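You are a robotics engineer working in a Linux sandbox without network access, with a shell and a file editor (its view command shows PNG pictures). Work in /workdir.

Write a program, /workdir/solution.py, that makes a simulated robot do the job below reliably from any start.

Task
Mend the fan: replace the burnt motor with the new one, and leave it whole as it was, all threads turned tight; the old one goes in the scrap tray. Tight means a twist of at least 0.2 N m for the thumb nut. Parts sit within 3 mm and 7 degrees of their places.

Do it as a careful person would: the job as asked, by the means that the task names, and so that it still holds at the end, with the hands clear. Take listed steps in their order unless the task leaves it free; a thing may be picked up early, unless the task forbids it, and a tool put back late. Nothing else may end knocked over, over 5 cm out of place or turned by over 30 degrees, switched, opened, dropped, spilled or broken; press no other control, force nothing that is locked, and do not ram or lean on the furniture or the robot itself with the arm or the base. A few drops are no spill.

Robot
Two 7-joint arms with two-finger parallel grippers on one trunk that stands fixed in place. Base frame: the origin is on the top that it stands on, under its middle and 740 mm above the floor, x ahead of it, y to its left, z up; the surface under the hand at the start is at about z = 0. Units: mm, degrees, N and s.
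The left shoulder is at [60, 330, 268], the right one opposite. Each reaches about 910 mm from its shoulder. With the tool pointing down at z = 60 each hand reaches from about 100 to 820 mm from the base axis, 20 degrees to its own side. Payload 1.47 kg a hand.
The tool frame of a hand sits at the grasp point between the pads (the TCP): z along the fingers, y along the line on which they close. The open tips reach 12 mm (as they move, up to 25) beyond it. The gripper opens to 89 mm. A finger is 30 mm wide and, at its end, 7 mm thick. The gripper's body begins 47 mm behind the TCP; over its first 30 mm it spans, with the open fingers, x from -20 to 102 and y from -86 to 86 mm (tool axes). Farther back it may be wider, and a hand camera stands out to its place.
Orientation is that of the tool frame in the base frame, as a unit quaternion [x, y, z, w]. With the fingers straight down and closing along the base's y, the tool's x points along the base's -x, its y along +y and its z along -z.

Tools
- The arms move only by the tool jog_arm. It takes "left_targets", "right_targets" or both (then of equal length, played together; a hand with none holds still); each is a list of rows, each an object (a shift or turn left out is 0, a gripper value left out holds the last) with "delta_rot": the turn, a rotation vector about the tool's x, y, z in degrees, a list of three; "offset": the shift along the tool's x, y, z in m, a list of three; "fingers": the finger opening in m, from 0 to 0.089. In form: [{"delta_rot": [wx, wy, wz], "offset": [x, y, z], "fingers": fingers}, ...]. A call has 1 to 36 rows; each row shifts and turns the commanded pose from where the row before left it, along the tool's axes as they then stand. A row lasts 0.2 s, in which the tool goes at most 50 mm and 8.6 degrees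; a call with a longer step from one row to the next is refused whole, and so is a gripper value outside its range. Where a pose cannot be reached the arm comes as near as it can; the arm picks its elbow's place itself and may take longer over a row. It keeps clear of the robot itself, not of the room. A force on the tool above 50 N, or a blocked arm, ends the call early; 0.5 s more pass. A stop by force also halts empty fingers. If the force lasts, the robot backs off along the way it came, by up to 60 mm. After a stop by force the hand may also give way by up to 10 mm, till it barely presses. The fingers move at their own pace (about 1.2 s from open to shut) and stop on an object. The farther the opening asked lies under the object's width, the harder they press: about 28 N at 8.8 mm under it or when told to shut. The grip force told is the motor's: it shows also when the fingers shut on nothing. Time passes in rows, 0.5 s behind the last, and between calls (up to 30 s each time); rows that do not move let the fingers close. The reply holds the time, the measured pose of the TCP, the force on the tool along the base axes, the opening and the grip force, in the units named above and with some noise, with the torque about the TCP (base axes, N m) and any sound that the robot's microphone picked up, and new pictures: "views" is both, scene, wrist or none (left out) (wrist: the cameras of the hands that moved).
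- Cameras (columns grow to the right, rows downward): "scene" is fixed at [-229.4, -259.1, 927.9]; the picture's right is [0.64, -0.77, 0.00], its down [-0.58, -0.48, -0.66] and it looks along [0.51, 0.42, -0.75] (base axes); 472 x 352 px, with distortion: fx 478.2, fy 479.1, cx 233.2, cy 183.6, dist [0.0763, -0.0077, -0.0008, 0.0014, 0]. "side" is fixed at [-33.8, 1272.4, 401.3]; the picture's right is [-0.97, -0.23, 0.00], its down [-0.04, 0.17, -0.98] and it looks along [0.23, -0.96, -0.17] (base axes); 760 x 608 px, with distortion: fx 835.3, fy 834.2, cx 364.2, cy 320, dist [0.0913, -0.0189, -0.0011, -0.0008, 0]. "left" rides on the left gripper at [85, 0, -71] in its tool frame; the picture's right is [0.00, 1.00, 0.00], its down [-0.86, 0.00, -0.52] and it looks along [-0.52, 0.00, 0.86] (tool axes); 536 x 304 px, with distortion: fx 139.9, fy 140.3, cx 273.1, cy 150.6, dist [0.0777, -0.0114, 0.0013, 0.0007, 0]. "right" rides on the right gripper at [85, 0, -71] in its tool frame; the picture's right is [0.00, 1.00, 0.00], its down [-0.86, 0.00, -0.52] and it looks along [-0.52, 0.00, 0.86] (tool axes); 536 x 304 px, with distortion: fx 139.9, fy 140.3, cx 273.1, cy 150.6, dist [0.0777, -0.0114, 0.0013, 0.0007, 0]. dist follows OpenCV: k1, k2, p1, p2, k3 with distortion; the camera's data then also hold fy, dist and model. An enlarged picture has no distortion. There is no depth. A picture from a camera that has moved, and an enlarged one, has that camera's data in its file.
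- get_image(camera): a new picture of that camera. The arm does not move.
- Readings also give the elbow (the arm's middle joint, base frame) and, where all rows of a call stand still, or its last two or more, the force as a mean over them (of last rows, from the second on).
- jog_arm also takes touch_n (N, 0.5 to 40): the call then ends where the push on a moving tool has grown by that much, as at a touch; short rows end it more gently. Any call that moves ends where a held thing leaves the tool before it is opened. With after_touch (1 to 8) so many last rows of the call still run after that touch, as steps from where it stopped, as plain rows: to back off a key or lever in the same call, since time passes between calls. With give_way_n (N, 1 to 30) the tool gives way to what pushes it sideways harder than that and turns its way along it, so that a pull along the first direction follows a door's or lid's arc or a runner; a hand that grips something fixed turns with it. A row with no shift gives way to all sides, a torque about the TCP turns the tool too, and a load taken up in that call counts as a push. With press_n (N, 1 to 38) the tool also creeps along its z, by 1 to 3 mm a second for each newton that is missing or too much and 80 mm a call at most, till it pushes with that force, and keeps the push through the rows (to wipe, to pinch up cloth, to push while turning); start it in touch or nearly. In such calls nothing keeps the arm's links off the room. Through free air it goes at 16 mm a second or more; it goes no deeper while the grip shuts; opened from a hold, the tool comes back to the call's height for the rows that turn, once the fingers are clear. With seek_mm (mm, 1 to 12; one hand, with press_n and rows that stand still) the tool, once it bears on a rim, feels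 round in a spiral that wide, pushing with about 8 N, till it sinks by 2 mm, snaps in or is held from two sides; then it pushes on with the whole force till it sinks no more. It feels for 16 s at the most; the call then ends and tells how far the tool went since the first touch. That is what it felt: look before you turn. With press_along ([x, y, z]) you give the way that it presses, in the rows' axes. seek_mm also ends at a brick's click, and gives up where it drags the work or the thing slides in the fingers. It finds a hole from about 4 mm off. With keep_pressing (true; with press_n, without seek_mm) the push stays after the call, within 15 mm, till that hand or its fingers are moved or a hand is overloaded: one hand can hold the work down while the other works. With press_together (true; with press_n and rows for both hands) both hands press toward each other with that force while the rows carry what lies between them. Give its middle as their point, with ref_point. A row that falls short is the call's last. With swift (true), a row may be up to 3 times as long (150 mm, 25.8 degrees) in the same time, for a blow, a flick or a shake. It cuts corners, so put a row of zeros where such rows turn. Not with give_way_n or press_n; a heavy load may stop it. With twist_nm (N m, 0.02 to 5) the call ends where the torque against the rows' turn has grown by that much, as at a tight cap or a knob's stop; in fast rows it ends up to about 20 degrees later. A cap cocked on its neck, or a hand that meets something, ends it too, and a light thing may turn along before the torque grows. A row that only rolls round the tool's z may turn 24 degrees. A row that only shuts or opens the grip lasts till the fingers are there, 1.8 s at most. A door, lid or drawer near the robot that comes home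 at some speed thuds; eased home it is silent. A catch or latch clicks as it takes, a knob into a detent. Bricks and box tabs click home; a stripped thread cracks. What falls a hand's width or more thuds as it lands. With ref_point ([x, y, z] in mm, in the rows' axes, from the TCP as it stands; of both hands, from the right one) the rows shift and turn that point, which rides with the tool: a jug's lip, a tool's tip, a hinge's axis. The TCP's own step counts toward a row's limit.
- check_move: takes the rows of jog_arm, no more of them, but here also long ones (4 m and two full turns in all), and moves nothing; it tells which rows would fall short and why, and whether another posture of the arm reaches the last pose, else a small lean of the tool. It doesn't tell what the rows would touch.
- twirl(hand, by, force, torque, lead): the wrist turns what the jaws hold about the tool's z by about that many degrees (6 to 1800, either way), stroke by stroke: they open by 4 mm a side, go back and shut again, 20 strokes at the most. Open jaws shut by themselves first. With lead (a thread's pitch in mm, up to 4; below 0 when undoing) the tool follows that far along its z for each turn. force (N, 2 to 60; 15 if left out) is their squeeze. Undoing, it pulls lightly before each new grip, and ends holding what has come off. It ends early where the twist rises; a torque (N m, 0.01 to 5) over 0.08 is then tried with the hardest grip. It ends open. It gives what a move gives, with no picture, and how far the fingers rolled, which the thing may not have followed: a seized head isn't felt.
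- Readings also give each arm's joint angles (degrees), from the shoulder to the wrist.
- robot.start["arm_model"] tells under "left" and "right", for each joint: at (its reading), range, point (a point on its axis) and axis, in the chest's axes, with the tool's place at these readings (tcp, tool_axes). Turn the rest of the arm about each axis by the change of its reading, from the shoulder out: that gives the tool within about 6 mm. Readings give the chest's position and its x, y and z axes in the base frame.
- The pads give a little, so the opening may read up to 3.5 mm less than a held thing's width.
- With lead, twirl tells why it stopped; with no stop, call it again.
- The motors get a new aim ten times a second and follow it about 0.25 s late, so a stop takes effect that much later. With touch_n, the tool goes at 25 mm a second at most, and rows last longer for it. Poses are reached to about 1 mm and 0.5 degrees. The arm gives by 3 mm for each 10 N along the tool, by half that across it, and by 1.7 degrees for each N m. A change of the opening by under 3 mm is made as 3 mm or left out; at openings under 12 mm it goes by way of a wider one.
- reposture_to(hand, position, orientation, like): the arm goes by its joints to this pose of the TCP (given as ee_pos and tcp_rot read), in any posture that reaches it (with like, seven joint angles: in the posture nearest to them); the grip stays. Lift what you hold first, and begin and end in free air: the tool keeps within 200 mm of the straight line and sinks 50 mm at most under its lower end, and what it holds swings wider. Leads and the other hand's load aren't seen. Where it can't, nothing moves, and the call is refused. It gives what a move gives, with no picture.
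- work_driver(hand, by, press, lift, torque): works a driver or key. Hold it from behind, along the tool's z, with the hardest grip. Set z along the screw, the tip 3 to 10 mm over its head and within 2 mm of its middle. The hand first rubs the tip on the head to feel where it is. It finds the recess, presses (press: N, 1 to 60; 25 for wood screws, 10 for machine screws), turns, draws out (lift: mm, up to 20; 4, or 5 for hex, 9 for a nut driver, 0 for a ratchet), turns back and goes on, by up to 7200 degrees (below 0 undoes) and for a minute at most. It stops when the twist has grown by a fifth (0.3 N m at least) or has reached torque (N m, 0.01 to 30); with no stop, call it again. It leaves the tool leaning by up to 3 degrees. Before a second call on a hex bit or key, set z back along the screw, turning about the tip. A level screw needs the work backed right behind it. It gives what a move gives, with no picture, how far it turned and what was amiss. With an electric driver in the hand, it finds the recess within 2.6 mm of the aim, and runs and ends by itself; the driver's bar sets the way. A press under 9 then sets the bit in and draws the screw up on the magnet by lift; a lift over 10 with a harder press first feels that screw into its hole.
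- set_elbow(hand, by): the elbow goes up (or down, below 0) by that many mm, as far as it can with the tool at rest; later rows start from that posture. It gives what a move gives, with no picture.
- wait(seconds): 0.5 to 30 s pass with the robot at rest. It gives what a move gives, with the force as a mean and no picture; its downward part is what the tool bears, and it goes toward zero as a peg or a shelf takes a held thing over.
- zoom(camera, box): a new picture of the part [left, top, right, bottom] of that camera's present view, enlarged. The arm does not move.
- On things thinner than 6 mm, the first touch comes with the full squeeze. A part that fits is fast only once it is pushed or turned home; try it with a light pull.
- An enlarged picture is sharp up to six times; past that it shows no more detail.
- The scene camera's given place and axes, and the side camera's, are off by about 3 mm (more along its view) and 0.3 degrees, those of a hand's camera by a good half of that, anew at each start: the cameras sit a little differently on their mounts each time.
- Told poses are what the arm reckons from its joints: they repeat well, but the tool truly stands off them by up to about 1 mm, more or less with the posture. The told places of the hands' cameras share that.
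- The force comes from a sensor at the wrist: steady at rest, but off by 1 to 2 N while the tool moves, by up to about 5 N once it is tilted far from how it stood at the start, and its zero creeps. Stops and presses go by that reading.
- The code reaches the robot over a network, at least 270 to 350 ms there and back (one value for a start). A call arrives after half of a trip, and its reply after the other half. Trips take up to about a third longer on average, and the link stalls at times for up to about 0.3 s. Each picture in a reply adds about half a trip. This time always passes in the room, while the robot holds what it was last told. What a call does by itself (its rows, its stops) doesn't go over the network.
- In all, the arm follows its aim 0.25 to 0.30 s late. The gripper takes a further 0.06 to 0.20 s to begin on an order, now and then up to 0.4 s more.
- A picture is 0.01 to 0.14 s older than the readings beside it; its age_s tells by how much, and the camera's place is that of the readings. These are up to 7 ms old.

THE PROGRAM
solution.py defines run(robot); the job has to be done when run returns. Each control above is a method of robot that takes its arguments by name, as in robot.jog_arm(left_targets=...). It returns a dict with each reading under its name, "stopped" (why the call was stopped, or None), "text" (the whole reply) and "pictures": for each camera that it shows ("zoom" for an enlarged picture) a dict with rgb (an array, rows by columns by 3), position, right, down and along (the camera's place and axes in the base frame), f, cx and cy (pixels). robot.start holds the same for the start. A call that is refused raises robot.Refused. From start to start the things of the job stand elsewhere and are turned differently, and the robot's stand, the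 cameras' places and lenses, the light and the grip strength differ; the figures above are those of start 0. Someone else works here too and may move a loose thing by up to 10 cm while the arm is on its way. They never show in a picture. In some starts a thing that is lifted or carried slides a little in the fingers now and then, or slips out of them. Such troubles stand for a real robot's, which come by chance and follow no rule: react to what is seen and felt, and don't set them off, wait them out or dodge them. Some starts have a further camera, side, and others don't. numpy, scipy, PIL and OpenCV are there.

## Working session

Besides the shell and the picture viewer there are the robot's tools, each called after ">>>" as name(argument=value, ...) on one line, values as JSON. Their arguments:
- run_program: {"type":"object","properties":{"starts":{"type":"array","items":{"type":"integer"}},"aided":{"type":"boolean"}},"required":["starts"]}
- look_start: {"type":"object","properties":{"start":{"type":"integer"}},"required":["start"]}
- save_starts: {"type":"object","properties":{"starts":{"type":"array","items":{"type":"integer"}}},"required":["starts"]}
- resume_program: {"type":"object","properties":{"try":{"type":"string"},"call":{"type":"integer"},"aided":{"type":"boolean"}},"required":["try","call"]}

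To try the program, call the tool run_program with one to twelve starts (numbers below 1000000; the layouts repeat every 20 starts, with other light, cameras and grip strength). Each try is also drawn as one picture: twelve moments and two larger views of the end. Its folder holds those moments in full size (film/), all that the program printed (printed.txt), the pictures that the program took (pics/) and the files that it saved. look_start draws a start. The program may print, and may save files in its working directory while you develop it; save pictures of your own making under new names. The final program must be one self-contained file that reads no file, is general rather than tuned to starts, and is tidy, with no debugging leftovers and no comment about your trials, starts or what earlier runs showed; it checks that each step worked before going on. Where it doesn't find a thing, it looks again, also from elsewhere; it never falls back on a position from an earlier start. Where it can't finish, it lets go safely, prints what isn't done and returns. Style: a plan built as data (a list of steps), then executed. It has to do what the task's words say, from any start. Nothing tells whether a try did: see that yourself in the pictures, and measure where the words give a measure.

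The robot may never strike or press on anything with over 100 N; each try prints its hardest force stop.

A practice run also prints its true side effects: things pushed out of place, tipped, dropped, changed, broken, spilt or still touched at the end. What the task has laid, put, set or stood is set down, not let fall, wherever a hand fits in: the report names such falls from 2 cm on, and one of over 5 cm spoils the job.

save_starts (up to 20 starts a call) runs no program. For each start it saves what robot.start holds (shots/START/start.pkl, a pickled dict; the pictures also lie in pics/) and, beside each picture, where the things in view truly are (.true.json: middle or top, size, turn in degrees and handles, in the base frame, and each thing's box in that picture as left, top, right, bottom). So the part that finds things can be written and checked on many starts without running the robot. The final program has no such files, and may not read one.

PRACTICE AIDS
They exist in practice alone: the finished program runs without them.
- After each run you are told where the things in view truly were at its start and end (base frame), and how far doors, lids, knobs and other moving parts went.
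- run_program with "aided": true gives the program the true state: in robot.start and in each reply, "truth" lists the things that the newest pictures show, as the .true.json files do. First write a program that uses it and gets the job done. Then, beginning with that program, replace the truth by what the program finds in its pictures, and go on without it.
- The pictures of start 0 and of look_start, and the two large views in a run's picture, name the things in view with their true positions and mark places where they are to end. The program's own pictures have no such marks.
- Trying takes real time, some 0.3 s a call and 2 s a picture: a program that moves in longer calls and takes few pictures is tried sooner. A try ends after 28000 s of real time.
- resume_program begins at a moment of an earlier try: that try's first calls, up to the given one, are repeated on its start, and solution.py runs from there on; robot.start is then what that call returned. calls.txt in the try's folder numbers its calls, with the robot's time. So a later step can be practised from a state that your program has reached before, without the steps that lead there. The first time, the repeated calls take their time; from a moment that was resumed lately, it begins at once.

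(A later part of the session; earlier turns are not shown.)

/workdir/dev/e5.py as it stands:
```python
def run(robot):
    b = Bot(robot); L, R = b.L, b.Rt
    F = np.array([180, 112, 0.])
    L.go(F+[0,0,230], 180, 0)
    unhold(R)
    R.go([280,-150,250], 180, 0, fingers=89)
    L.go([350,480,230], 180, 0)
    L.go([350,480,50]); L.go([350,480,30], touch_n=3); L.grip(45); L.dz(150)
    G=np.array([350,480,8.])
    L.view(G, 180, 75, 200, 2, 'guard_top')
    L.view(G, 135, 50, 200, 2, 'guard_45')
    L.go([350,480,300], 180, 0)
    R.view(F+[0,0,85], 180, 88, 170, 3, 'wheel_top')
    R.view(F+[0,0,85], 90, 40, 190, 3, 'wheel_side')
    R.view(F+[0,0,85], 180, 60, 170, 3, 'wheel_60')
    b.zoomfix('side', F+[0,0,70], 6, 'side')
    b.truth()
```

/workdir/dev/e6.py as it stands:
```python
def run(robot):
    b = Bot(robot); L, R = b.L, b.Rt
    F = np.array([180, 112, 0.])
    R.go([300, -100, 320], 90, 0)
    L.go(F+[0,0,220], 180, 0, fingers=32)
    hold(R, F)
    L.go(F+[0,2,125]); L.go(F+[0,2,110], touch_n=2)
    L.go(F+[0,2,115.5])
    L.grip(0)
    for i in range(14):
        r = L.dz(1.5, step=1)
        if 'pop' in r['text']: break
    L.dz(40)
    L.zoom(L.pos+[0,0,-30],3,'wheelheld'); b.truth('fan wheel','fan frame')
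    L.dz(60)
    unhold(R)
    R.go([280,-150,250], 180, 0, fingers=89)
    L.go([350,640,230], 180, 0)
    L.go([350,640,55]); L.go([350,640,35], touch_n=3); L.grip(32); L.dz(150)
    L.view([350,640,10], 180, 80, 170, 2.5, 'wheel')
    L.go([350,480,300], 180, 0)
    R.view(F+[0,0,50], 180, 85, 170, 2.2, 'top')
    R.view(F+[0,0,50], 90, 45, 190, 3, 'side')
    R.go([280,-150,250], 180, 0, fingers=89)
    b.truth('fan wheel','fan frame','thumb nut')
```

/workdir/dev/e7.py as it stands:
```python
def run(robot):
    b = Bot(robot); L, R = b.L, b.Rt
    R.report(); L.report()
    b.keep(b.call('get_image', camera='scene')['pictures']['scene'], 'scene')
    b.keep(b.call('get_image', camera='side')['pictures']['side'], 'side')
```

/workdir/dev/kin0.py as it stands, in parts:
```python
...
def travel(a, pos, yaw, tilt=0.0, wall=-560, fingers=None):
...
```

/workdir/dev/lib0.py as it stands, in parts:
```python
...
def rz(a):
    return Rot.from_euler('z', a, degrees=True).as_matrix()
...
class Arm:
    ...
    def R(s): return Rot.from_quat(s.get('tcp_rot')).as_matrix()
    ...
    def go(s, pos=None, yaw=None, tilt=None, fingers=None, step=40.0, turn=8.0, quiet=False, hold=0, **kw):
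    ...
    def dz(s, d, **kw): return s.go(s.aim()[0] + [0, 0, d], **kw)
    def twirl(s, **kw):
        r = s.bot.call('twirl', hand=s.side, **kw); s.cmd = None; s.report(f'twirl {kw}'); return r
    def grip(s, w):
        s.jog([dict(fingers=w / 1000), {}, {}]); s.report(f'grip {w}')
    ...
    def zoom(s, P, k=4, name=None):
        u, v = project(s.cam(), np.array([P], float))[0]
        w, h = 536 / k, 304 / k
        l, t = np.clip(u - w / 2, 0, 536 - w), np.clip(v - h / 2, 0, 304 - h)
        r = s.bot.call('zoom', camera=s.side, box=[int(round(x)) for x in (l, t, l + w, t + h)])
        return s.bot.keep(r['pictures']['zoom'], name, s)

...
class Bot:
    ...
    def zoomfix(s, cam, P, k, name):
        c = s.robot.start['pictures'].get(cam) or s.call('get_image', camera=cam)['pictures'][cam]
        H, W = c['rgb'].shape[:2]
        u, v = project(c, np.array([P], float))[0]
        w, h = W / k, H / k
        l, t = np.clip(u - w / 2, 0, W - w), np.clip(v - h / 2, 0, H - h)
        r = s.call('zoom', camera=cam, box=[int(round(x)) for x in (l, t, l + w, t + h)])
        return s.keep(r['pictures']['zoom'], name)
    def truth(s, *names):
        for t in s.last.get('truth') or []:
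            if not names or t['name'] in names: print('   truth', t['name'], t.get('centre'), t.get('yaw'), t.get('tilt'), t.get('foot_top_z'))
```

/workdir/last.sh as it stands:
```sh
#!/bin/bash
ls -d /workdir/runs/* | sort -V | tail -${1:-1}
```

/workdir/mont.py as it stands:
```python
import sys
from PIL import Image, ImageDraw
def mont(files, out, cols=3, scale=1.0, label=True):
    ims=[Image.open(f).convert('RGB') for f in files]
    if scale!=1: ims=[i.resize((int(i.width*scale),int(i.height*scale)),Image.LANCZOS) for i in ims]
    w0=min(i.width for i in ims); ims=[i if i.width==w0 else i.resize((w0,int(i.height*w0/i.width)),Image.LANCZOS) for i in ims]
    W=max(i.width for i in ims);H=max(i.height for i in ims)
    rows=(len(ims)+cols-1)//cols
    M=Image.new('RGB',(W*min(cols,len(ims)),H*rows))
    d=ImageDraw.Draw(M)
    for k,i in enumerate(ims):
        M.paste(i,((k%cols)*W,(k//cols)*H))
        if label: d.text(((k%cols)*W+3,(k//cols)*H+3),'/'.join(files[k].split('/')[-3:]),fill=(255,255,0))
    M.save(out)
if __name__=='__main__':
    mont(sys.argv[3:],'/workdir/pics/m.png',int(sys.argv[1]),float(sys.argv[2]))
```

View /workdir/pics/m.png

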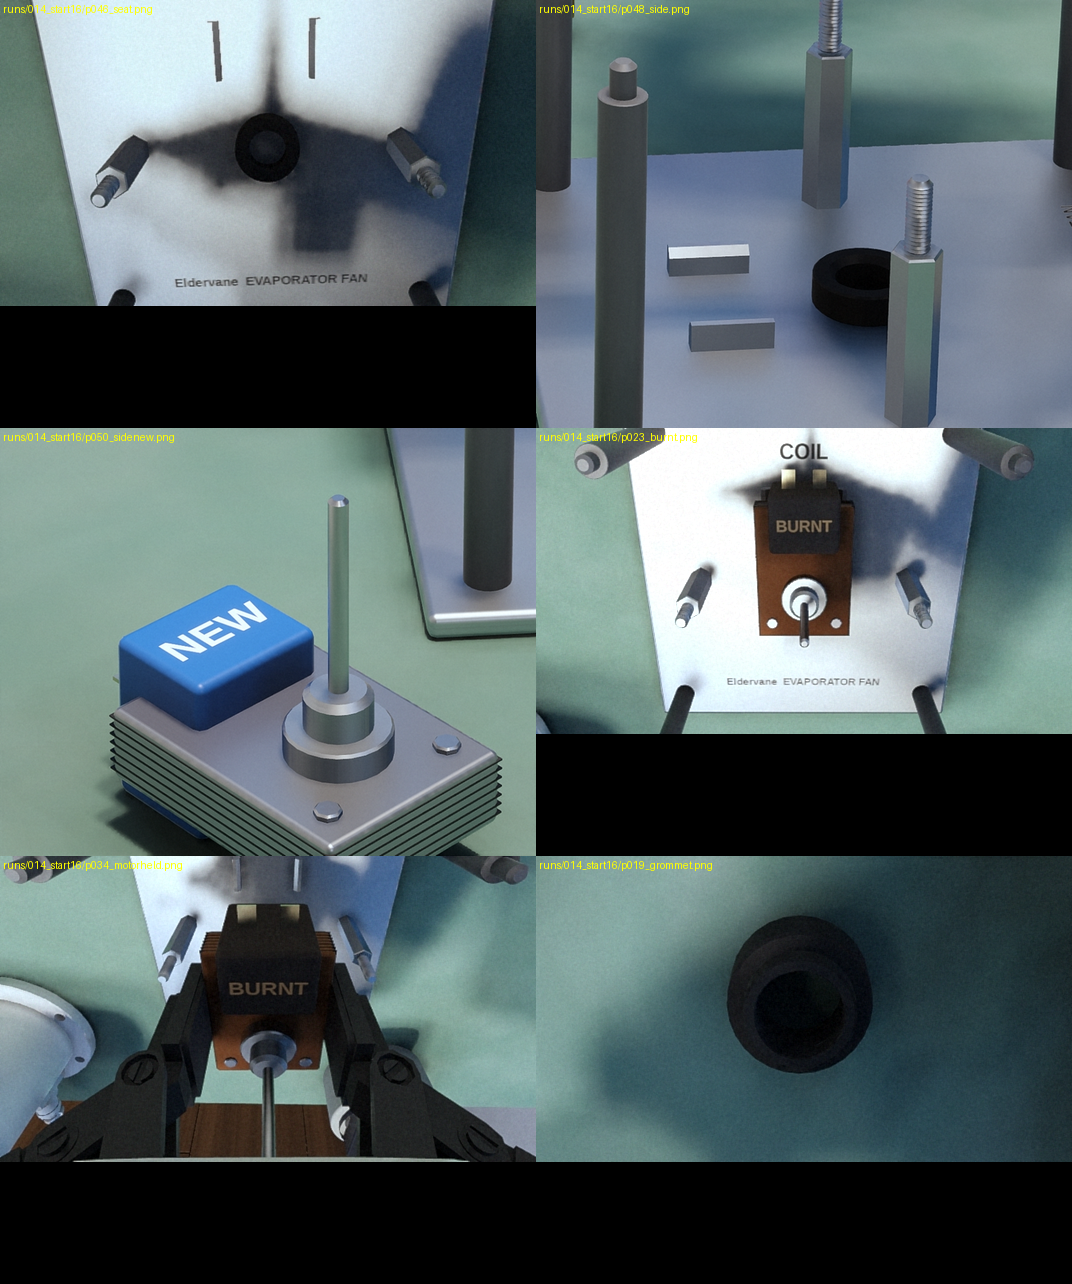

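```bash
cd /workdir; cat > dev/e11.py <<'EOF'
def run(robot):
    b = Bot(robot); L, R = b.L, b.Rt
    F = np.array([180, 113.4, 0.]); a = 2.0
    R.dz(80)
    M = np.array([295, 269, 0.])
    travel(R, M + [0, 0, 230], 130, fingers=58)
    R.zoom(M + [0, 0, 30], 4, 'new'); b.truth('new motor')
    R.go(M + [0, 0, 80]); R.go(M + [0, 0, 38], touch_n=4)
    R.grip(0)
    R.dz(190)
    R.zoom(R.pos + [0, 0, -10], 2, 'newheld'); b.truth('new motor')
    travel(R, F + [14, .5, 230], 180 + a)
    R.go(F + [14, .5, 70])
    b.zoomfix('side', F+[10,0,25], 6, 'side'); b.truth('new motor')
    R.go(F + [14, .5, 36], touch_n=6)
    b.zoomfix('side', F+[10,0,25], 6, 'side'); b.truth('new motor', 'fan frame')
    R.grip(58); R.dz(150)
    R.zoom(F + [10, 0, 35], 4, 'newin'); b.truth('new motor', 'fan frame')
    # grommet
    travel(R, [229, -120, 200], 180, fingers=36)
    R.go([229, -120, 26]); R.grip(0); R.dz(180)
    R.zoom(R.pos + [0, 0, -20], 4, 'grommetheld'); b.truth('grommet')
    travel(R, F + [0, 0, 220], 180)
    R.go(F + [0, 0, 125]); R.go(F + [0, 0, 58], touch_n=6)
    b.zoomfix('side', F+[0,0,45], 6, 'side'); b.truth('grommet', 'new motor')
    R.grip(36); R.dz(150)
    R.zoom(F + [0, 0, 45], 4, 'gin'); b.truth('grommet', 'new motor', 'fan frame')
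    # bridge
    travel(R, [370, -110, 200], 90, fingers=46)
    R.zoom([370, -110, 10], 3, 'bridge'); b.truth('motor bridge')
    R.go([370, -110, 31]); R.grip(0); R.dz(180)
    R.zoom(R.pos + [0, 0, -20], 2, 'bridgeheld'); b.truth('motor bridge')
    travel(R, F + [0, 0, 220], 90 + a)
    R.go(F + [0, 0, 125]); R.go(F + [0, 0, 62], touch_n=6)
    b.zoomfix('side', F+[0,0,45], 6, 'side'); b.truth('grommet', 'motor bridge')
    R.grip(46); R.dz(150)
    R.zoom(F + [0, 0, 45], 3, 'bin'); b.truth('grommet', 'new motor', 'fan frame', 'motor bridge')
EOF
cat dev/lib0.py dev/kin0.py dev/model16.py dev/e11.py > solution.py
```

```text
(no output)
```

>>> resume_program(try="014_start16", call=191, aided=true)

```text
start 16: the program ran to its end; ended at 763 s after 48 calls; force stops 0; side effects: none; picture: runs/015_start16/film.png
truly, at the start (base frame, mm): new motor middle [295.0, 269.0, 41.0], turned -140.0 degrees; grommet middle [180.0, 110.0, 45.0], turned -90.0 degrees; motor bridge middle [180.0, 110.0, 46.0], turned -90.0 degrees; fan wheel middle [181.0, 109.0, 86.0], turned -90.0 degrees; thumb nut middle [180.0, 164.0, 60.0], turned -90.0 degrees; thumb nut middle [180.0, 56.0, 60.0], turned -90.0 degrees; fan guard middle [180.0, 110.0, 112.0], turned -90.0 degrees; burnt motor middle [194.0, 110.0, 47.0], turned -90.0 degrees; scrap top [240.0, -250.0, 4.0], turned -90.0 degrees; leaflet middle [518.0, 142.0, 133.0], turned -87.0 degrees; fan frame middle [180.0, 110.0, 53.0], turned -90.0 degrees
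truly, at the end (base frame, mm): new motor middle [194.0, 114.0, 47.0], turned -88.0 degrees; grommet middle [181.0, 113.0, 45.0], turned -90.0 degrees; motor bridge middle [180.0, 114.0, 46.0], turned -88.0 degrees; fan wheel middle [352.0, 638.0, 16.0], turned -89.0 degrees; thumb nut middle [310.0, -60.0, 9.0], turned 91.0 degrees; thumb nut middle [250.0, -60.0, 9.0], turned -89.0 degrees; fan guard middle [352.0, 480.0, 14.0], turned -89.0 degrees; burnt motor middle [255.0, -250.0, 45.0], turned -90.0 degrees; scrap top [240.0, -250.0, 4.0], turned -90.0 degrees; fan frame middle [180.0, 113.0, 53.0], turned -88.0 degrees; leaflet middle [518.0, 142.0, 133.0], turned -87.0 degrees; scrap tray middle [240.0, -250.0, 18.0], turned -90.0 degrees
1 j=[ 34 -15   1 138   1  58 125] el=[  38 -344  565] 
[35] grip 46 t=743.9 right pos=[ 369.9 -110.   199.8] yaw=89.8 tilt=0.0 F=[-0.5  0.4 -0.1] T=[-0.06 -0.07  0.  ] w=46.0 gf=0.0 j=[ 34 -15   1 138   0  58 125] el=[  38 -343  565] 
   truth motor bridge [370.0, -110.0, 6.0] -90.0 0 [0.0, 12.0]
[37] go [ 370. -110.   31.] None None {} t=746.3 right pos=[ 370.3 -109.7   31.1] yaw=89.7 tilt=0.2 F=[-0.1  0.4 -0.1] T=[-0.05 -0.02  0.  ] w=46.0 gf=0.0 j=[ 33   7   3 147   0  26 126] el=[ 132 -281  553] 
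[38] grip 0 t=748.4 right pos=[ 370.1 -110.    31. ] yaw=90.2 tilt=-0.0 F=[-0.1  0.2 -0.2] T=[-0.02 -0.06 -0.01] w=34.0 gf=27.5 j=[ 33   7   3 148   0  26 126] el=[ 131 -281  553] 
[39] go [ 370. -110.  211.] None None {} t=750.2 right pos=[ 369.2 -110.5  210.9] yaw=90.2 tilt=0.1 F=[-0.3  0.2 -0.6] T=[-0.02 -0.04 -0.01] w=34.0 gf=27.8 j=[ 32 -16   4 136   1  60 124] el=[  32 -343  564] 
   truth motor bridge [370.0, -110.0, 186.0] -90.0 0 [180.0, 192.0]
[41] travel [180.  113.4 220. ] 92.0 0.0 like [ 75.  -1.   0. 120.  -0.  62. 163.] t=752.7 right pos=[179.6 114.5 219.7] yaw=91.9 tilt=0.0 F=[-0.5  0.4 -1.4] T=[-0.05 -0.07  0.  ] w=34.0 gf=27.7 j=[ 70  -1   4 120   0  61 163] el=[  72 -285  562] 
[42] go [180.  113.4 125. ] None None {} t=754.2 right pos=[179.9 113.6 125.2] yaw=91.8 tilt=-0.2 F=[-0.4  0.2 -0.9] T=[-0.03 -0.05  0.  ] w=34.0 gf=27.9 j=[ 70   6   5 128  -1  46 164] el=[  84 -251  554] 
[43] go [180.  113.4  62. ] None None {'touch_n': 6} t=757.6 right pos=[180.4 113.7  70.6] yaw=91.8 tilt=0.0 F=[-0.3  0.3  0. ] T=[ 0.05 -0.04  0.  ] w=34.0 gf=28.0 j=[ 69  12   5 130  -2  37 164] el=[  96 -221  543] stopped in row 2 (right hand): the force on the tool changed by as much as was asked; the commanded pose now l
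   truth grommet [181.0, 113.0, 45.0] -90.0 0 [38.0, 53.0]
   truth motor bridge [180.0, 114.0, 46.0] -88.0 0 [40.0, 52.0]
[46] grip 46 t=760.5 right pos=[180.4 113.7  70.6] yaw=91.8 tilt=0.0 F=[-0.3  0.  -0.1] T=[ 0.   -0.04  0.  ] w=46.4 gf=0.1 j=[ 69  12   5 130  -2  37 164] el=[  96 -221  543] 
[47] go [180.44 113.7  220.63] None None {} t=762.1 right pos=[179.7 112.7 221. ] yaw=91.9 tilt=-0.2 F=[ 0.2  0.3 -0.5] T=[-0.04  0.05  0.01] w=46.4 gf=0.1 j=[ 68  -2   7 120   0  62 163] el=[  71 -287  562] 
   truth new motor [194.0, 114.0, 47.0] -88.0 0 [6.0, 88.0]
   truth grommet [181.0, 113.0, 45.0] -90.0 0 [38.0, 53.0]
   truth motor bridge [180.0, 114.0, 46.0] -88.0 0 [40.0, 52.0]
   truth fan frame [180.0, 113.0, 53.0] -88.0 0 [0.0, 106.0]
```

```bash
cd /workdir; cut -c1-260 runs/015_start16/printed.txt | sed 's/j=\[.*el=\[[^]]*\]//' | head -48; python3 mont.py 3 0.75 runs/015_start16/p*.png
```

```text
[1] go [157.05 113.64 250.77] None None {} t=692.2 right pos=[156.9 113.2 250.8] yaw=-179.9 tilt=0.0 F=[-0.5  0.1 -0.3] T=[ 0.   -0.08  0.  ] w=57.6 gf=0.1  
[2] travel [295. 269. 230.] 130 0.0 like [ 69.  36.   0.  66.  -0.  78. 119.] t=694.3 right pos=[295.6 269.  229.6] yaw=129.9 tilt=-0.2 F=[-0.2  0.1 -0.2] T=[-0.02 -0.02  0.01] w=57.6 gf=0.1  
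[3] grip 58 t=695.8 right pos=[295.  269.1 229.8] yaw=129.9 tilt=-0.2 F=[-0.3  0.1 -0.1] T=[-0.01 -0.03  0.  ] w=57.6 gf=0.0  
   truth new motor [295.0, 269.0, 41.0] -140.0 0 [0.0, 82.0]
[5] go [295. 269.  80.] None None {} t=698.1 right pos=[294.8 269.   79.6] yaw=129.9 tilt=-0.2 F=[-0.4  0.3 -0.2] T=[-0.05 -0.05  0.  ] w=57.6 gf=0.0  
[6] go [295. 269.  38.] None None {'touch_n': 4} t=700.7 right pos=[294.9 269.1  38.2] yaw=129.9 tilt=-0.2 F=[-0.2  0.4  0.3] T=[-0.05 -0.03  0.  ] w=57.6 gf=0.1  
[7] grip 0 t=702.8 right pos=[294.9 269.1  38.2] yaw=129.9 tilt=-0.2 F=[0.  0.9 0.2] T=[-0.04 -0.1   0.03] w=46.0 gf=28.1  
[8] go [295. 269. 228.] None None {} t=704.8 right pos=[294.6 268.8 228.7] yaw=130.1 tilt=0.0 F=[ 0.   0.2 -2.5] T=[-0.01  0.01  0.01] w=46.0 gf=28.0  
   truth new motor [295.0, 268.0, 231.0] -140.0 0 [190.0, 273.0]
[10] travel [194.  113.9 230. ] 182.0 0.0 like [ 73.  -1.   0. 118.  -0.  63.  71.] t=707.5 right pos=[193.7 113.6 229.6] yaw=-177.9 tilt=-0.1 F=[-0.4  0.3 -2.9] T=[-0.04 -0.04  0.  ] w=46.0 gf=27.5  
[11] go [194.  113.9  70. ] None None {} t=709.1 right pos=[194.4 114.5  70.1] yaw=-178.1 tilt=0.1 F=[-0.2  0.3 -3. ] T=[-0.05 -0.01  0.  ] w=46.0 gf=27.7  
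   truth new motor [195.0, 114.0, 73.0] -88.0 0 [31.0, 114.0]
[14] go [194.  113.9  36. ] None None {'touch_n': 6} t=712.3 right pos=[193.7 113.8  43.9] yaw=-178.1 tilt=-0.0 F=[-0.5  0.  -2.3] T=[-0.02 -0.03  0.  ] w=46.0 gf=27.6  stopped in row 1 (right hand): the force
   truth new motor [194.0, 114.0, 47.0] -88.0 0 [6.0, 88.0]
   truth fan frame [180.0, 113.0, 53.0] -88.0 0 [0.0, 106.0]
[17] grip 58 t=715.0 right pos=[193.6 113.9  43.8] yaw=-178.1 tilt=-0.0 F=[-0.4  0.2 -0.1] T=[-0.02 -0.05  0.  ] w=57.6 gf=0.1  
[18] go [193.66 113.87 193.83] None None {} t=716.7 right pos=[194.1 113.3 194.7] yaw=-178.1 tilt=0.1 F=[-0.5  0.5  0.1] T=[-0.07 -0.07  0.  ] w=57.6 gf=0.1  
   truth new motor [194.0, 114.0, 47.0] -88.0 0 [6.0, 88.0]
   truth fan frame [180.0, 113.0, 53.0] -88.0 0 [0.0, 106.0]
[20] travel [ 229 -120  200] 180 0.0 like [ 29. -43.  20. 155.  15.  66.  38.] t=719.2 right pos=[ 228.9 -120.3  200.4] yaw=179.9 tilt=0.1 F=[-0.4  0.3  0.3] T=[-0.04 -0.05  0.  ] w=57.6 gf=0.2  
[21] grip 36 t=721.0 right pos=[ 229.2 -120.3  200. ] yaw=179.9 tilt=0.1 F=[-0.2  0.1 -0.1] T=[-0.02 -0.02  0.  ] w=35.5 gf=0.1  
[22] go [ 229. -120.   26.] None None {} t=723.0 right pos=[ 228.9 -119.7   25.9] yaw=179.9 tilt=-0.1 F=[-0.5  0.1 -0.2] T=[-0.02 -0.06  0.01] w=35.5 gf=0.1  
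[23] grip 0 t=725.0 right pos=[ 229.  -119.5   26.2] yaw=179.9 tilt=0.1 F=[-0.3  0.4  0.3] T=[-0.03 -0.04  0.  ] w=13.7 gf=28.0  
[24] go [ 229. -120.  206.] None None {} t=726.9 right pos=[ 229.1 -120.3  205.9] yaw=179.9 tilt=-0.0 F=[ 0.2  0.5 -0.2] T=[-0.06  0.02 -0.01] w=13.7 gf=27.9  
   truth grommet [230.0, -120.0, 187.0] -90.0 0 [180.0, 195.0]
[26] travel [180.  113.4 220. ] 180 0.0 like [ 75.  -1.   0. 120.  -0.  61.  75.] t=729.5 right pos=[180.1 114.3 219.8] yaw=-180.0 tilt=0.0 F=[-0.3  0.1  0.1] T=[-0.01 -0.04  0.  ] w=13.7 gf=27.8  
[27] go [180.  113.4 125. ] None None {} t=731.0 right pos=[180.3 113.6 125.4] yaw=-180.0 tilt=0.0 F=[-0.1  0.2 -0.1] T=[-0.02 -0.01  0.  ] w=13.7 gf=27.9  
[28] go [180.  113.4  58. ] None None {'touch_n': 6} t=734.7 right pos=[180.1 113.9  64.1] yaw=-180.0 tilt=0.0 F=[-0.1  0.2  0.2] T=[-0.02 -0.01  0.  ] w=24.8 gf=28.1  stopped in row 2 (right hand): the force 
   truth new motor [194.0, 114.0, 47.0] -88.0 0 [6.0, 88.0]
   truth grommet [181.0, 113.0, 45.0] -90.0 0 [38.0, 53.0]
[31] grip 36 t=737.6 right pos=[180.  113.7  64.1] yaw=-180.0 tilt=0.0 F=[-0.2  0.2 -0.2] T=[-0.02 -0.03  0.  ] w=36.0 gf=0.1  
[32] go [180.03 113.67 214.16] None None {} t=739.3 right pos=[179.8 113.4 214.3] yaw=-180.0 tilt=0.0 F=[-0.3  0.2 -0.4] T=[-0.02 -0.04  0.  ] w=36.0 gf=0.1  
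   truth new motor [194.0, 114.0, 47.0] -88.0 0 [6.0, 88.0]
   truth grommet [181.0, 113.0, 45.0] -90.0 0 [38.0, 53.0]
   truth fan frame [180.0, 113.0, 53.0] -88.0 0 [0.0, 106.0]
[34] travel [ 370 -110  200] 90 0.0 like [ 35. -15.   0. 138.  -0.  58. 125.] t=742.0 right pos=[ 369.9 -110.1  199.8] yaw=90.2 tilt=-0.0 F=[-0.3  0.6 -0.1] T=[-0.09 -0.05  0.  ] w=36.0 gf=0.1  
[35] grip 46 t=743.9 right pos=[ 369.9 -110.   199.8] yaw=89.8 tilt=0.0 F=[-0.5  0.4 -0.1] T=[-0.06 -0.07  0.  ] w=46.0 gf=0.0  
   truth motor bridge [370.0, -110.0, 6.0] -90.0 0 [0.0, 12.0]
[37] go [ 370. -110.   31.] None None {} t=746.3 right pos=[ 370.3 -109.7   31.1] yaw=89.7 tilt=0.2 F=[-0.1  0.4 -0.1] T=[-0.05 -0.02  0.  ] w=46.0 gf=0.0  
[38] grip 0 t=748.4 right pos=[ 370.1 -110.    31. ] yaw=90.2 tilt=-0.0 F=[-0.1  0.2 -0.2] T=[-0.02 -0.06 -0.01] w=34.0 gf=27.5  
[39] go [ 370. -110.  211.] None None {} t=750.2 right pos=[ 369.2 -110.5  210.9] yaw=90.2 tilt=0.1 F=[-0.3  0.2 -0.6] T=[-0.02 -0.04 -0.01] w=34.0 gf=27.8  
   truth motor bridge [370.0, -110.0, 186.0] -90.0 0 [180.0, 192.0]
[41] travel [180.  113.4 220. ] 92.0 0.0 like [ 75.  -1.   0. 120.  -0.  62. 163.] t=752.7 right pos=[179.6 114.5 219.7] yaw=91.9 tilt=0.0 F=[-0.5  0.4 -1.4] T=[-0.05 -0.07  0.  ] w=34.0 gf=27.7  
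[42] go [180.  113.4 125. ] None None {} t=754.2 right pos=[179.9 113.6 125.2] yaw=91.8 tilt=-0.2 F=[-0.4  0.2 -0.9] T=[-0.03 -0.05  0.  ] w=34.0 gf=27.9  
[43] go [180.  113.4  62. ] None None {'touch_n': 6} t=757.6 right pos=[180.4 113.7  70.6] yaw=91.8 tilt=0.0 F=[-0.3  0.3  0. ] T=[ 0.05 -0.04  0.  ] w=34.0 gf=28.0  stopped in row 2 (right hand): the force on
   truth grommet [181.0, 113.0, 45.0] -90.0 0 [38.0, 53.0]
   truth motor bridge [180.0, 114.0, 46.0] -88.0 0 [40.0, 52.0]
[46] grip 46 t=760.5 right pos=[180.4 113.7  70.6] yaw=91.8 tilt=0.0 F=[-0.3  0.  -0.1] T=[ 0.   -0.04  0.  ] w=46.4 gf=0.1  
```

View /workdir/pics/m.png

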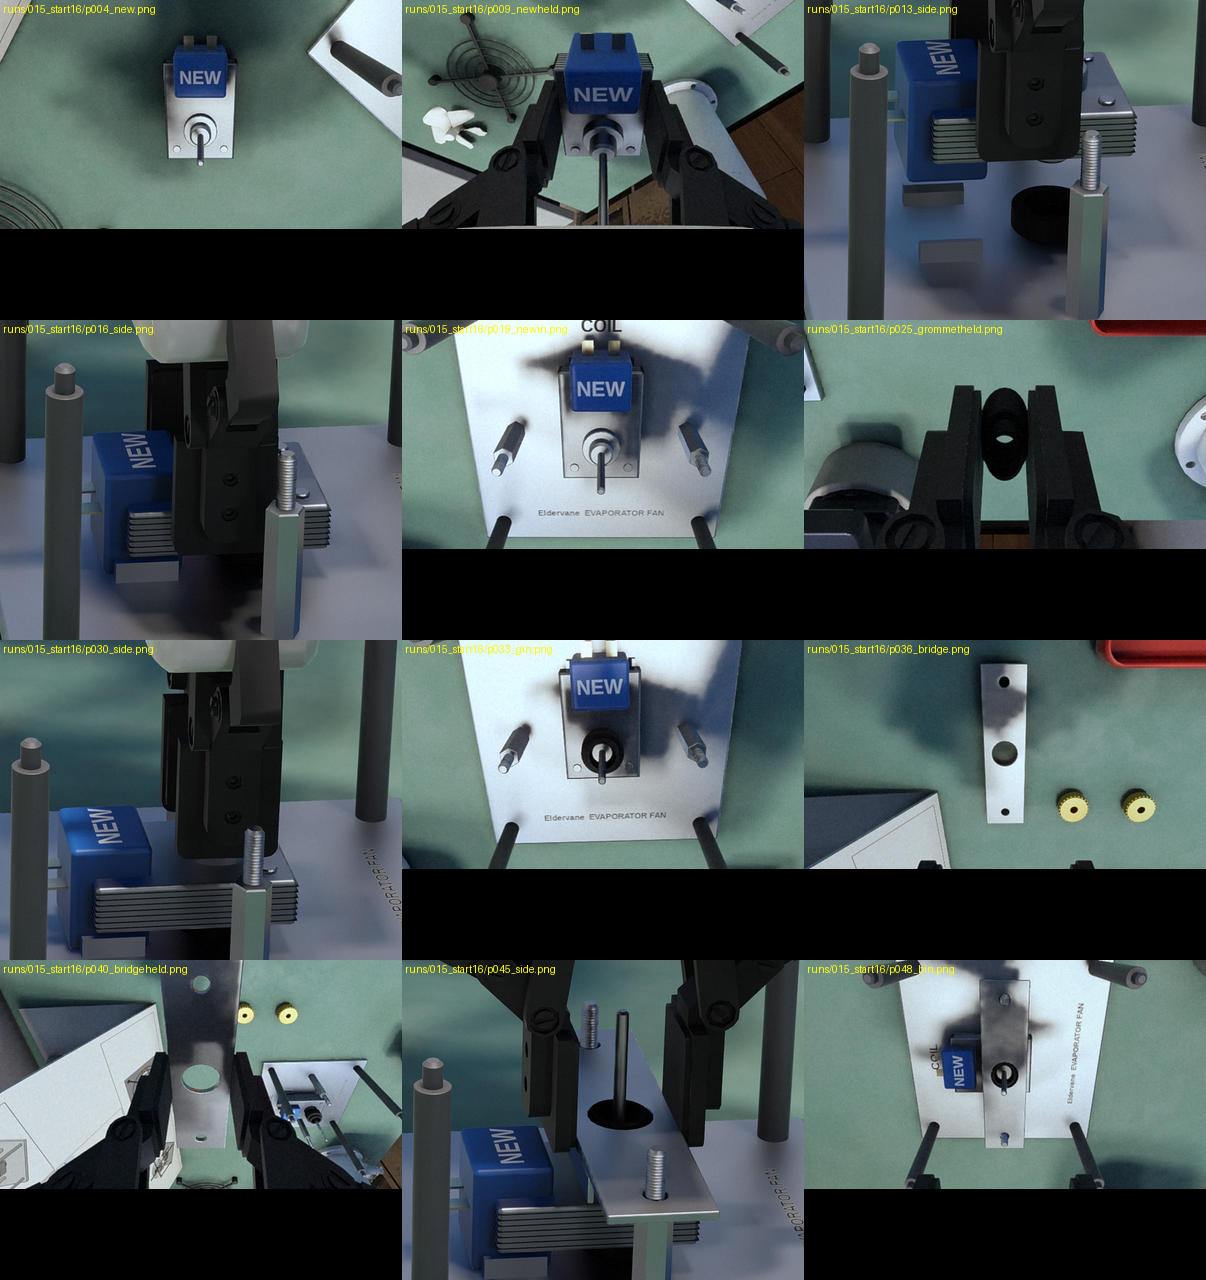

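```bash
cd /workdir; tail -1 runs/015_start16/calls.txt; cat > dev/e12.py <<'EOF'
def run(robot):
    b = Bot(robot); L, R = b.L, b.Rt
    F = np.array([180, 113.4, 0.]); a = 2.0
    for N, sy in (([250, -60, 0.], -1),):
        N = np.array(N); S = F + rz(a) @ [0, 54 * sy, 0]
        travel(R, N + [0, 0, 200], 180, fingers=36)
        R.go(N + [0, 0, 31]); R.grip(0); R.dz(180)
        R.zoom(R.pos + [0, 0, -20], 4, 'nutheld'); b.truth('thumb nut')
        travel(R, S + [0, 0, 220], 180)
        R.go(S + [0, 0, 105]); R.go(S + [0, 0, 80], touch_n=3)
        b.zoomfix('side', S+[0,0,65], 6, 'side'); b.truth('thumb nut')
        for k in range(4):
            t0 = time.time()
            r = R.twirl(by=1800, force=30, lead=1.0, torque=0.3)
            print('real', time.time() - t0)
            b.zoomfix('side', S+[0,0,65], 6, 'side'); b.truth('thumb nut', 'fan frame')
            if 'twist' in r['text']: break
EOF
cat dev/lib0.py dev/kin0.py dev/model16.py dev/e12.py > solution.py
```

```text
239 762.5 s zoom
```

>>> resume_program(try="015_start16", call=239, aided=true)

```text
start 16: the program ran to its end; ended at 957 s after 20 calls; force stops 0; side effects: none; picture: runs/016_start16/film.png
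truly, at the start (base frame, mm): new motor middle [295.0, 269.0, 41.0], turned -140.0 degrees; grommet middle [180.0, 110.0, 45.0], turned -90.0 degrees; motor bridge middle [180.0, 110.0, 46.0], turned -90.0 degrees; fan wheel middle [181.0, 109.0, 86.0], turned -90.0 degrees; thumb nut middle [180.0, 164.0, 60.0], turned -90.0 degrees; thumb nut middle [180.0, 56.0, 60.0], turned -90.0 degrees; fan guard middle [180.0, 110.0, 112.0], turned -90.0 degrees; burnt motor middle [194.0, 110.0, 47.0], turned -90.0 degrees; scrap top [240.0, -250.0, 4.0], turned -90.0 degrees; leaflet middle [518.0, 142.0, 133.0], turned -87.0 degrees; fan frame middle [180.0, 110.0, 53.0], turned -90.0 degrees
truly, at the end (base frame, mm): new motor middle [194.0, 114.0, 47.0], turned -88.0 degrees; grommet middle [181.0, 113.0, 45.0], turned -91.0 degrees; motor bridge middle [180.0, 114.0, 46.0], turned -88.0 degrees; fan wheel middle [352.0, 638.0, 16.0], turned -89.0 degrees; thumb nut middle [310.0, -60.0, 9.0], turned 91.0 degrees; thumb nut middle [182.0, 59.0, 60.0], turned -164.0 degrees; fan guard middle [352.0, 480.0, 14.0], turned -89.0 degrees; burnt motor middle [255.0, -250.0, 45.0], turned -90.0 degrees; scrap top [240.0, -250.0, 4.0], turned -90.0 degrees; fan frame middle [180.0, 113.0, 53.0], turned -88.0 degrees; scrap tray middle [240.0, -250.0, 18.0], turned -90.0 degrees; leaflet middle [518.0, 142.0, 133.0], turned -87.0 degrees
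ruth thumb nut [251.0, -60.0, 189.0] -89.0 0 [181.0, 198.0]
[7] travel [181.88  59.43 220.  ] 180 0.0 like [ 73. -11.   0. 130.  -0.  61.  73.] t=775.8 right pos=[181.6  59.5 220. ] yaw=179.9 tilt=-0.2 F=[ 0.   0.2 -0.9] T=[-0.03  0.    0.  ] w=24.8 gf=28.4 j=[ 70 -11   3 130   1  61  72] el=[  56 -334  566] 
[8] go [181.88  59.43 105.  ] None None {} t=777.2 right pos=[181.9  59.  104.9] yaw=179.9 tilt=0.0 F=[ 0.1 -0.1 -0.4] T=[0.   0.02 0.01] w=24.8 gf=27.9 j=[ 68   0   4 140   0  41  73] el=[  75 -282  561] 
[9] go [181.88  59.43  80.  ] None None {'touch_n': 3} t=779.0 right pos=[181.6  59.2  88.3] yaw=179.9 tilt=0.0 F=[ 0.   1.  -4.7] T=[-0.03  0.01 -0.01] w=24.8 gf=27.8 j=[ 68   2   4 141   0  38  73] el=[  79 -272  559] stopped in row 1 (right hand): the force on the tool changed by as much as was asked; the commanded pose now l
   truth thumb nut [310.0, -60.0, 9.0] 91.0 0 [0.0, 17.0]
   truth thumb nut [182.0, 59.0, 68.0] -89.0 0 [60.0, 77.0]
[12] twirl {'by': 1800, 'force': 30, 'lead': 1.0, 'torque': 0.3} t=843.9 right pos=[182.2  59.5  86.3] yaw=99.8 tilt=-0.0 F=[-0.2  0.6  0. ] T=[-0.08 -0.02  0.  ] w=37.9 gf=0.0 j=[ 47   2  26 141  -1  37 154] el=[  84 -271  559] 
      fingers rolled: 980.0 | strokes: 6
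real 98.98211455345154
   truth thumb nut [310.0, -60.0, 9.0] 91.0 0 [0.0, 17.0]
   truth thumb nut [182.0, 59.0, 64.0] 11.0 0 [55.0, 72.0]
   truth fan frame [181.0, 113.0, 53.0] -88.0 0 [0.0, 106.0]
[15] twirl {'by': 1800, 'force': 30, 'lead': 1.0, 'torque': 0.3} t=908.6 right pos=[181.8  59.3  84. ] yaw=99.3 tilt=-0.3 F=[-0.2  0.5  0. ] T=[-0.07 -0.02  0.  ] w=37.9 gf=0.1 j=[ 42   2  30 141  -2  36 155] el=[  85 -271  559] 
      fingers rolled: 900.0 | strokes: 6
real 96.84980249404907
   truth thumb nut [310.0, -60.0, 9.0] 91.0 0 [0.0, 17.0]
   truth thumb nut [182.0, 59.0, 61.0] -169.0 0 [53.0, 70.0]
   truth fan frame [180.0, 113.0, 53.0] -88.0 0 [0.0, 106.0]
[18] twirl {'by': 1800, 'force': 30, 'lead': 1.0, 'torque': 0.3} t=956.2 right pos=[181.5  59.2  82.4] yaw=-92.6 tilt=0.2 F=[-0.2  0.3  0. ] T=[-0.03 -0.02  0.  ] w=37.9 gf=0.0 j=[ 36   3  37 141  -3  36 -12] el=[  88 -271  558] the twist at the wrist rose to the torque asked for
      fingers rolled: 362.0 | strokes: 5 | stopped: the twist at the wrist rose to the torque asked for
real 73.15784764289856
   truth thumb nut [310.0, -60.0, 9.0] 91.0 0 [0.0, 17.0]
   truth thumb nut [182.0, 59.0, 60.0] -164.0 0 [52.0, 69.0]
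   truth fan frame [180.0, 113.0, 53.0] -88.0 0 [0.0, 106.0]
```

```bash
cd /workdir; D=$(./last.sh); echo $D; cut -c1-700 $D/printed.txt ; python3 mont.py 3 0.6 $D/p*.png
```

```text
/workdir/runs/016_start16
[1] travel [250. -60. 200.] 180 0.0 like [ 44. -26.  10. 146.   5.  60.  50.] t=765.9 right pos=[250.1 -59.8 199.5] yaw=-179.9 tilt=-0.1 F=[-0.2  0.4 -0.2] T=[-0.05 -0.03  0.  ] w=46.4 gf=0.1 j=[ 43 -26  11 146   6  60  50] el=[  -7 -379  554] 
[2] grip 36 t=767.8 right pos=[250.1 -60.  199.5] yaw=-180.0 tilt=-0.1 F=[-0.2  0.3 -0.4] T=[-0.04 -0.03  0.  ] w=35.2 gf=0.1 j=[ 43 -26  11 146   6  60  50] el=[  -7 -379  554] 
[3] go [250. -60.  31.] None None {} t=769.6 right pos=[249.5 -60.1  30.7] yaw=179.9 tilt=-0.2 F=[-0.3  0.4 -0.3] T=[-0.06 -0.04  0.01] w=35.2 gf=0.0 j=[ 40  -1  15 158   1  24  54] el=[  87 -290  562] 
[4] grip 0 t=771.7 right pos=[249.5 -60.1  30.8] yaw=179.9 tilt=-0.1 F=[-0.3  0.2  0.1] T=[-0.04 -0.04  0.01] w=24.8 gf=28.3 j=[ 40  -1  15 158   1  23  54] el=[  87 -290  562] 
[5] go [250. -60. 211.] None None {} t=773.5 right pos=[249.8 -60.  211.2] yaw=-180.0 tilt=-0.2 F=[-0.1  0.1 -0.7] T=[-0.01  0.01 -0.01] w=24.8 gf=28.2 j=[ 41 -27  13 145   6  62  49] el=[ -14 -379  552] 
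   truth thumb nut [310.0, -60.0, 9.0] 91.0 0 [0.0, 17.0]
   truth thumb nut [251.0, -60.0, 189.0] -89.0 0 [181.0, 198.0]
[7] travel [181.88  59.43 220.  ] 180 0.0 like [ 73. -11.   0. 130.  -0.  61.  73.] t=775.8 right pos=[181.6  59.5 220. ] yaw=179.9 tilt=-0.2 F=[ 0.   0.2 -0.9] T=[-0.03  0.    0.  ] w=24.8 gf=28.4 j=[ 70 -11   3 130   1  61  72] el=[  56 -334  566] 
[8] go [181.88  59.43 105.  ] None None {} t=777.2 right pos=[181.9  59.  104.9] yaw=179.9 tilt=0.0 F=[ 0.1 -0.1 -0.4] T=[0.   0.02 0.01] w=24.8 gf=27.9 j=[ 68   0   4 140   0  41  73] el=[  75 -282  561] 
[9] go [181.88  59.43  80.  ] None None {'touch_n': 3} t=779.0 right pos=[181.6  59.2  88.3] yaw=179.9 tilt=0.0 F=[ 0.   1.  -4.7] T=[-0.03  0.01 -0.01] w=24.8 gf=27.8 j=[ 68   2   4 141   0  38  73] el=[  79 -272  559] stopped in row 1 (right hand): the force on the tool changed by as much as was asked; the commanded pose now l
   truth thumb nut [310.0, -60.0, 9.0] 91.0 0 [0.0, 17.0]
   truth thumb nut [182.0, 59.0, 68.0] -89.0 0 [60.0, 77.0]
[12] twirl {'by': 1800, 'force': 30, 'lead': 1.0, 'torque': 0.3} t=843.9 right pos=[182.2  59.5  86.3] yaw=99.8 tilt=-0.0 F=[-0.2  0.6  0. ] T=[-0.08 -0.02  0.  ] w=37.9 gf=0.0 j=[ 47   2  26 141  -1  37 154] el=[  84 -271  559] 
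      fingers rolled: 980.0 | strokes: 6
real 98.98211455345154
   truth thumb nut [310.0, -60.0, 9.0] 91.0 0 [0.0, 17.0]
   truth thumb nut [182.0, 59.0, 64.0] 11.0 0 [55.0, 72.0]
   truth fan frame [181.0, 113.0, 53.0] -88.0 0 [0.0, 106.0]
[15] twirl {'by': 1800, 'force': 30, 'lead': 1.0, 'torque': 0.3} t=908.6 right pos=[181.8  59.3  84. ] yaw=99.3 tilt=-0.3 F=[-0.2  0.5  0. ] T=[-0.07 -0.02  0.  ] w=37.9 gf=0.1 j=[ 42   2  30 141  -2  36 155] el=[  85 -271  559] 
      fingers rolled: 900.0 | strokes: 6
real 96.84980249404907
   truth thumb nut [310.0, -60.0, 9.0] 91.0 0 [0.0, 17.0]
   truth thumb nut [182.0, 59.0, 61.0] -169.0 0 [53.0, 70.0]
   truth fan frame [180.0, 113.0, 53.0] -88.0 0 [0.0, 106.0]
[18] twirl {'by': 1800, 'force': 30, 'lead': 1.0, 'torque': 0.3} t=956.2 right pos=[181.5  59.2  82.4] yaw=-92.6 tilt=0.2 F=[-0.2  0.3  0. ] T=[-0.03 -0.02  0.  ] w=37.9 gf=0.0 j=[ 36   3  37 141  -3  36 -12] el=[  88 -271  558] the twist at the wrist rose to the torque asked for
      fingers rolled: 362.0 | strokes: 5 | stopped: the twist at the wrist rose to the torque asked for
real 73.15784764289856
   truth thumb nut [310.0, -60.0, 9.0] 91.0 0 [0.0, 17.0]
   truth thumb nut [182.0, 59.0, 60.0] -164.0 0 [52.0, 69.0]
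   truth fan frame [180.0, 113.0, 53.0] -88.0 0 [0.0, 106.0]
```

```bash
cd /workdir; tail -1 runs/016_start16/calls.txt; grep -n "wheel\|guard" dev/e6.py dev/e7.py dev/e5.py | head -30; cat > dev/e13.py <<'EOF'
def run(robot):
    b = Bot(robot); L, R = b.L, b.Rt
    F = np.array([180, 113.4, 0.]); a = 2.0
    R.dz(150)
    travel(R, [330, -200, 280], 180)
    W = np.array([352, 638, 0.])
    travel(L, W + [0, 0, 230], 180, fingers=32)
    L.zoom(W + [0, 0, 15], 3, 'wheel'); b.truth('fan wheel')
    L.go(W + [0, 0, 46]); L.grip(0); L.dz(200)
    L.zoom(L.pos + [0, 0, -20], 2, 'wheelheld'); b.truth('fan wheel')
    travel(L, F + [0, 0, 240], 180)
    L.go(F + [0, 0, 145]); L.go(F + [0, 0, 110], touch_n=3)
    b.zoomfix('side', F+[0,0,85], 6, 'side'); b.truth('fan wheel')
    L.go(None, press_n=12, hold=8)
    b.zoomfix('side', F+[0,0,85], 6, 'side'); b.truth('fan wheel')
    L.go(None, press_n=30, hold=8)
    b.zoomfix('side', F+[0,0,85], 6, 'side'); b.truth('fan wheel', 'fan frame')
    L.grip(32); L.dz(140)
    L.zoom(F + [0, 0, 85], 3, 'win'); b.truth('fan wheel', 'fan frame')
    G = np.array([352, 480, 0.])
    travel(L, G + [0, 0, 230], 181, fingers=45)
    L.zoom(G + [0, 0, 15], 2, 'guard'); b.truth('fan guard')
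    L.go(G + [0, 0, 39]); L.grip(0); L.dz(210)
    L.zoom(L.pos + [0, 0, -20], 1.2, 'guardheld'); b.truth('fan guard')
    travel(L, F + [0, 0, 250], 180 + a)
    L.go(F + [0, 0, 155]); L.go(F + [0, 0, 130], touch_n=3)
    b.zoomfix('side', F+[0,0,100], 4, 'side'); b.truth('fan guard')
    L.go(None, press_n=12, hold=8)
    b.zoomfix('side', F+[0,0,100], 4, 'side'); b.truth('fan guard')
    L.go(None, press_n=38, hold=12)
    b.zoomfix('side', F+[0,0,100], 4, 'side'); b.truth('fan guard', 'fan frame')
    L.grip(45); L.dz(140)
    L.zoom(F + [0, 0, 105], 2, 'gin'); b.truth('fan guard', 'fan wheel', 'fan frame')
EOF
cat dev/lib0.py dev/kin0.py dev/model16.py dev/e13.py > solution.py
```

```text
259 957.0 s zoom
dev/e6.py:14:    L.zoom(L.pos+[0,0,-30],3,'wheelheld'); b.truth('fan wheel','fan frame')
dev/e6.py:20:    L.view([350,640,10], 180, 80, 170, 2.5, 'wheel')
dev/e6.py:25:    b.truth('fan wheel','fan frame','thumb nut')
dev/e5.py:10:    L.view(G, 180, 75, 200, 2, 'guard_top')
dev/e5.py:11:    L.view(G, 135, 50, 200, 2, 'guard_45')
dev/e5.py:13:    R.view(F+[0,0,85], 180, 88, 170, 3, 'wheel_top')
dev/e5.py:14:    R.view(F+[0,0,85], 90, 40, 190, 3, 'wheel_side')
dev/e5.py:15:    R.view(F+[0,0,85], 180, 60, 170, 3, 'wheel_60')
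```

>>> resume_program(try="016_start16", call=259, aided=true)

```text
start 16: the program ran to its end; ended at 1026 s after 44 calls; force stops 0; side effects: none; picture: runs/017_start16/film.png
truly, at the start (base frame, mm): new motor middle [295.0, 269.0, 41.0], turned -140.0 degrees; grommet middle [180.0, 110.0, 45.0], turned -90.0 degrees; motor bridge middle [180.0, 110.0, 46.0], turned -90.0 degrees; fan wheel middle [181.0, 109.0, 86.0], turned -90.0 degrees; thumb nut middle [180.0, 164.0, 60.0], turned -90.0 degrees; thumb nut middle [180.0, 56.0, 60.0], turned -90.0 degrees; fan guard middle [180.0, 110.0, 112.0], turned -90.0 degrees; burnt motor middle [194.0, 110.0, 47.0], turned -90.0 degrees; scrap top [240.0, -250.0, 4.0], turned -90.0 degrees; leaflet middle [518.0, 142.0, 133.0], turned -87.0 degrees; fan frame middle [180.0, 110.0, 53.0], turned -90.0 degrees
truly, at the end (base frame, mm): new motor middle [194.0, 113.0, 47.0], turned -89.0 degrees; grommet middle [181.0, 113.0, 45.0], turned -91.0 degrees; motor bridge middle [181.0, 114.0, 46.0], turned -88.0 degrees; fan wheel middle [182.0, 111.0, 86.0], turned -86.0 degrees; thumb nut middle [310.0, -60.0, 9.0], turned 91.0 degrees; thumb nut middle [182.0, 59.0, 60.0], turned -164.0 degrees; fan guard middle [181.0, 113.0, 112.0], turned -88.0 degrees; burnt motor middle [255.0, -250.0, 45.0], turned -90.0 degrees; scrap top [240.0, -250.0, 4.0], turned -90.0 degrees; fan frame middle [181.0, 113.0, 53.0], turned -88.0 degrees; scrap tray middle [240.0, -250.0, 18.0], turned -90.0 degrees; leaflet middle [518.0, 142.0, 133.0], turned -87.0 degrees
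8] grip 0 t=1002.8 left pos=[351.3 480.   39.3] yaw=-179.0 tilt=0.1 F=[-0.1  0.5  0.2] T=[-0.11  0.01 -0.02] w=31.9 gf=28.2 j=[-26  -3  -1 158   0  25 -26] el=[ 92 347 564] 
[29] go [352. 480. 249.] None None {} t=1004.8 left pos=[351.6 479.7 248.9] yaw=-179.1 tilt=0.1 F=[-0.2  0.4 -0.5] T=[-0.03 -0.02 -0.02] w=31.9 gf=27.9 j=[-27 -29   0 140   0  68 -26] el=[-25 286 550] 
   truth fan guard [352.0, 480.0, 223.0] -89.0 0 [210.0, 237.0]
[31] travel [180.  113.4 250. ] 182.0 0.0 like [ 61. -47.   0. 151.  -0.  76.  63.] t=1008.0 left pos=[179.9 113.7 250.1] yaw=-177.9 tilt=-0.1 F=[-0.2  0.5 -0.1] T=[-0.04 -0.02 -0.01] w=31.9 gf=28.6 j=[ 58 -47   2 151   2  76  62] el=[-35 482 506] 
[32] go [180.  113.4 155. ] None None {} t=1009.5 left pos=[180.  113.7 155.2] yaw=-177.8 tilt=-0.1 F=[-0.2  0.6 -0.1] T=[-0.06 -0.01 -0.01] w=31.9 gf=27.5 j=[ 58 -43   3 165   3  58  61] el=[-28 463 519] 
[33] go [180.  113.4 130. ] None None {'touch_n': 3} t=1011.3 left pos=[180.6 112.6 142.3] yaw=-177.9 tilt=-0.1 F=[-0.5  0.2 -0.6] T=[-0.12  0.05 -0.02] w=31.9 gf=27.4 j=[ 59 -41   2 166   2  54  61] el=[-22 459 523] stopped in row 1 (left hand): the force on the tool changed by as much as was asked; the commanded pose now li
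   truth fan guard [181.0, 113.0, 117.0] -88.0 0 [103.0, 131.0]
[36] go [180.68 112.57 142.48] None None {'press_n': 12} t=1015.0 left pos=[180.5 111.9 138.5] yaw=-178.1 tilt=-0.1 F=[-3.8  3.5 11.6] T=[ 0.04  0.05 -0.02] w=31.9 gf=28.3 j=[ 58 -40   3 166   2  54  61] el=[-20 455 526] 
   truth fan guard [181.0, 113.0, 113.0] -88.0 0 [99.0, 126.0]
[39] go [181.07 111.37 135.02] None None {'press_n': 38} t=1019.4 left pos=[180.6 111.8 136.7] yaw=-177.9 tilt=-0.1 F=[-10.5  13.6  37.6] T=[0.29 0.15 0.01] w=31.9 gf=27.8 j=[ 58 -40   3 166   2  53  61] el=[-19 453 527] 
      heard: snap
   truth fan guard [181.0, 113.0, 112.0] -88.0 0 [98.0, 125.0]
   truth fan frame [181.0, 113.0, 53.0] -88.0 0 [0.0, 106.0]
[42] grip 45 t=1023.2 left pos=[180.5 112.1 136.7] yaw=-178.1 tilt=-0.1 F=[0.  0.8 0.6] T=[-0.1   0.01 -0.01] w=44.9 gf=0.0 j=[ 58 -40   3 167   2  53  61] el=[-20 454 527] 
[43] go [180.5  111.98 276.52] None None {} t=1024.9 left pos=[179.9 113.5 261.1] yaw=-178.1 tilt=0.1 F=[0.1 0.4 0.4] T=[-0.05  0.01 -0.01] w=44.9 gf=0.0 j=[ 58 -47   2 150   2  78  61] el=[-38 481 505] 
   truth fan wheel [182.0, 111.0, 86.0] -86.0 0 [70.0, 101.0]
   truth fan guard [181.0, 113.0, 112.0] -88.0 0 [98.0, 125.0]
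   truth fan frame [181.0, 113.0, 53.0] -88.0 0 [0.0, 106.0]
```

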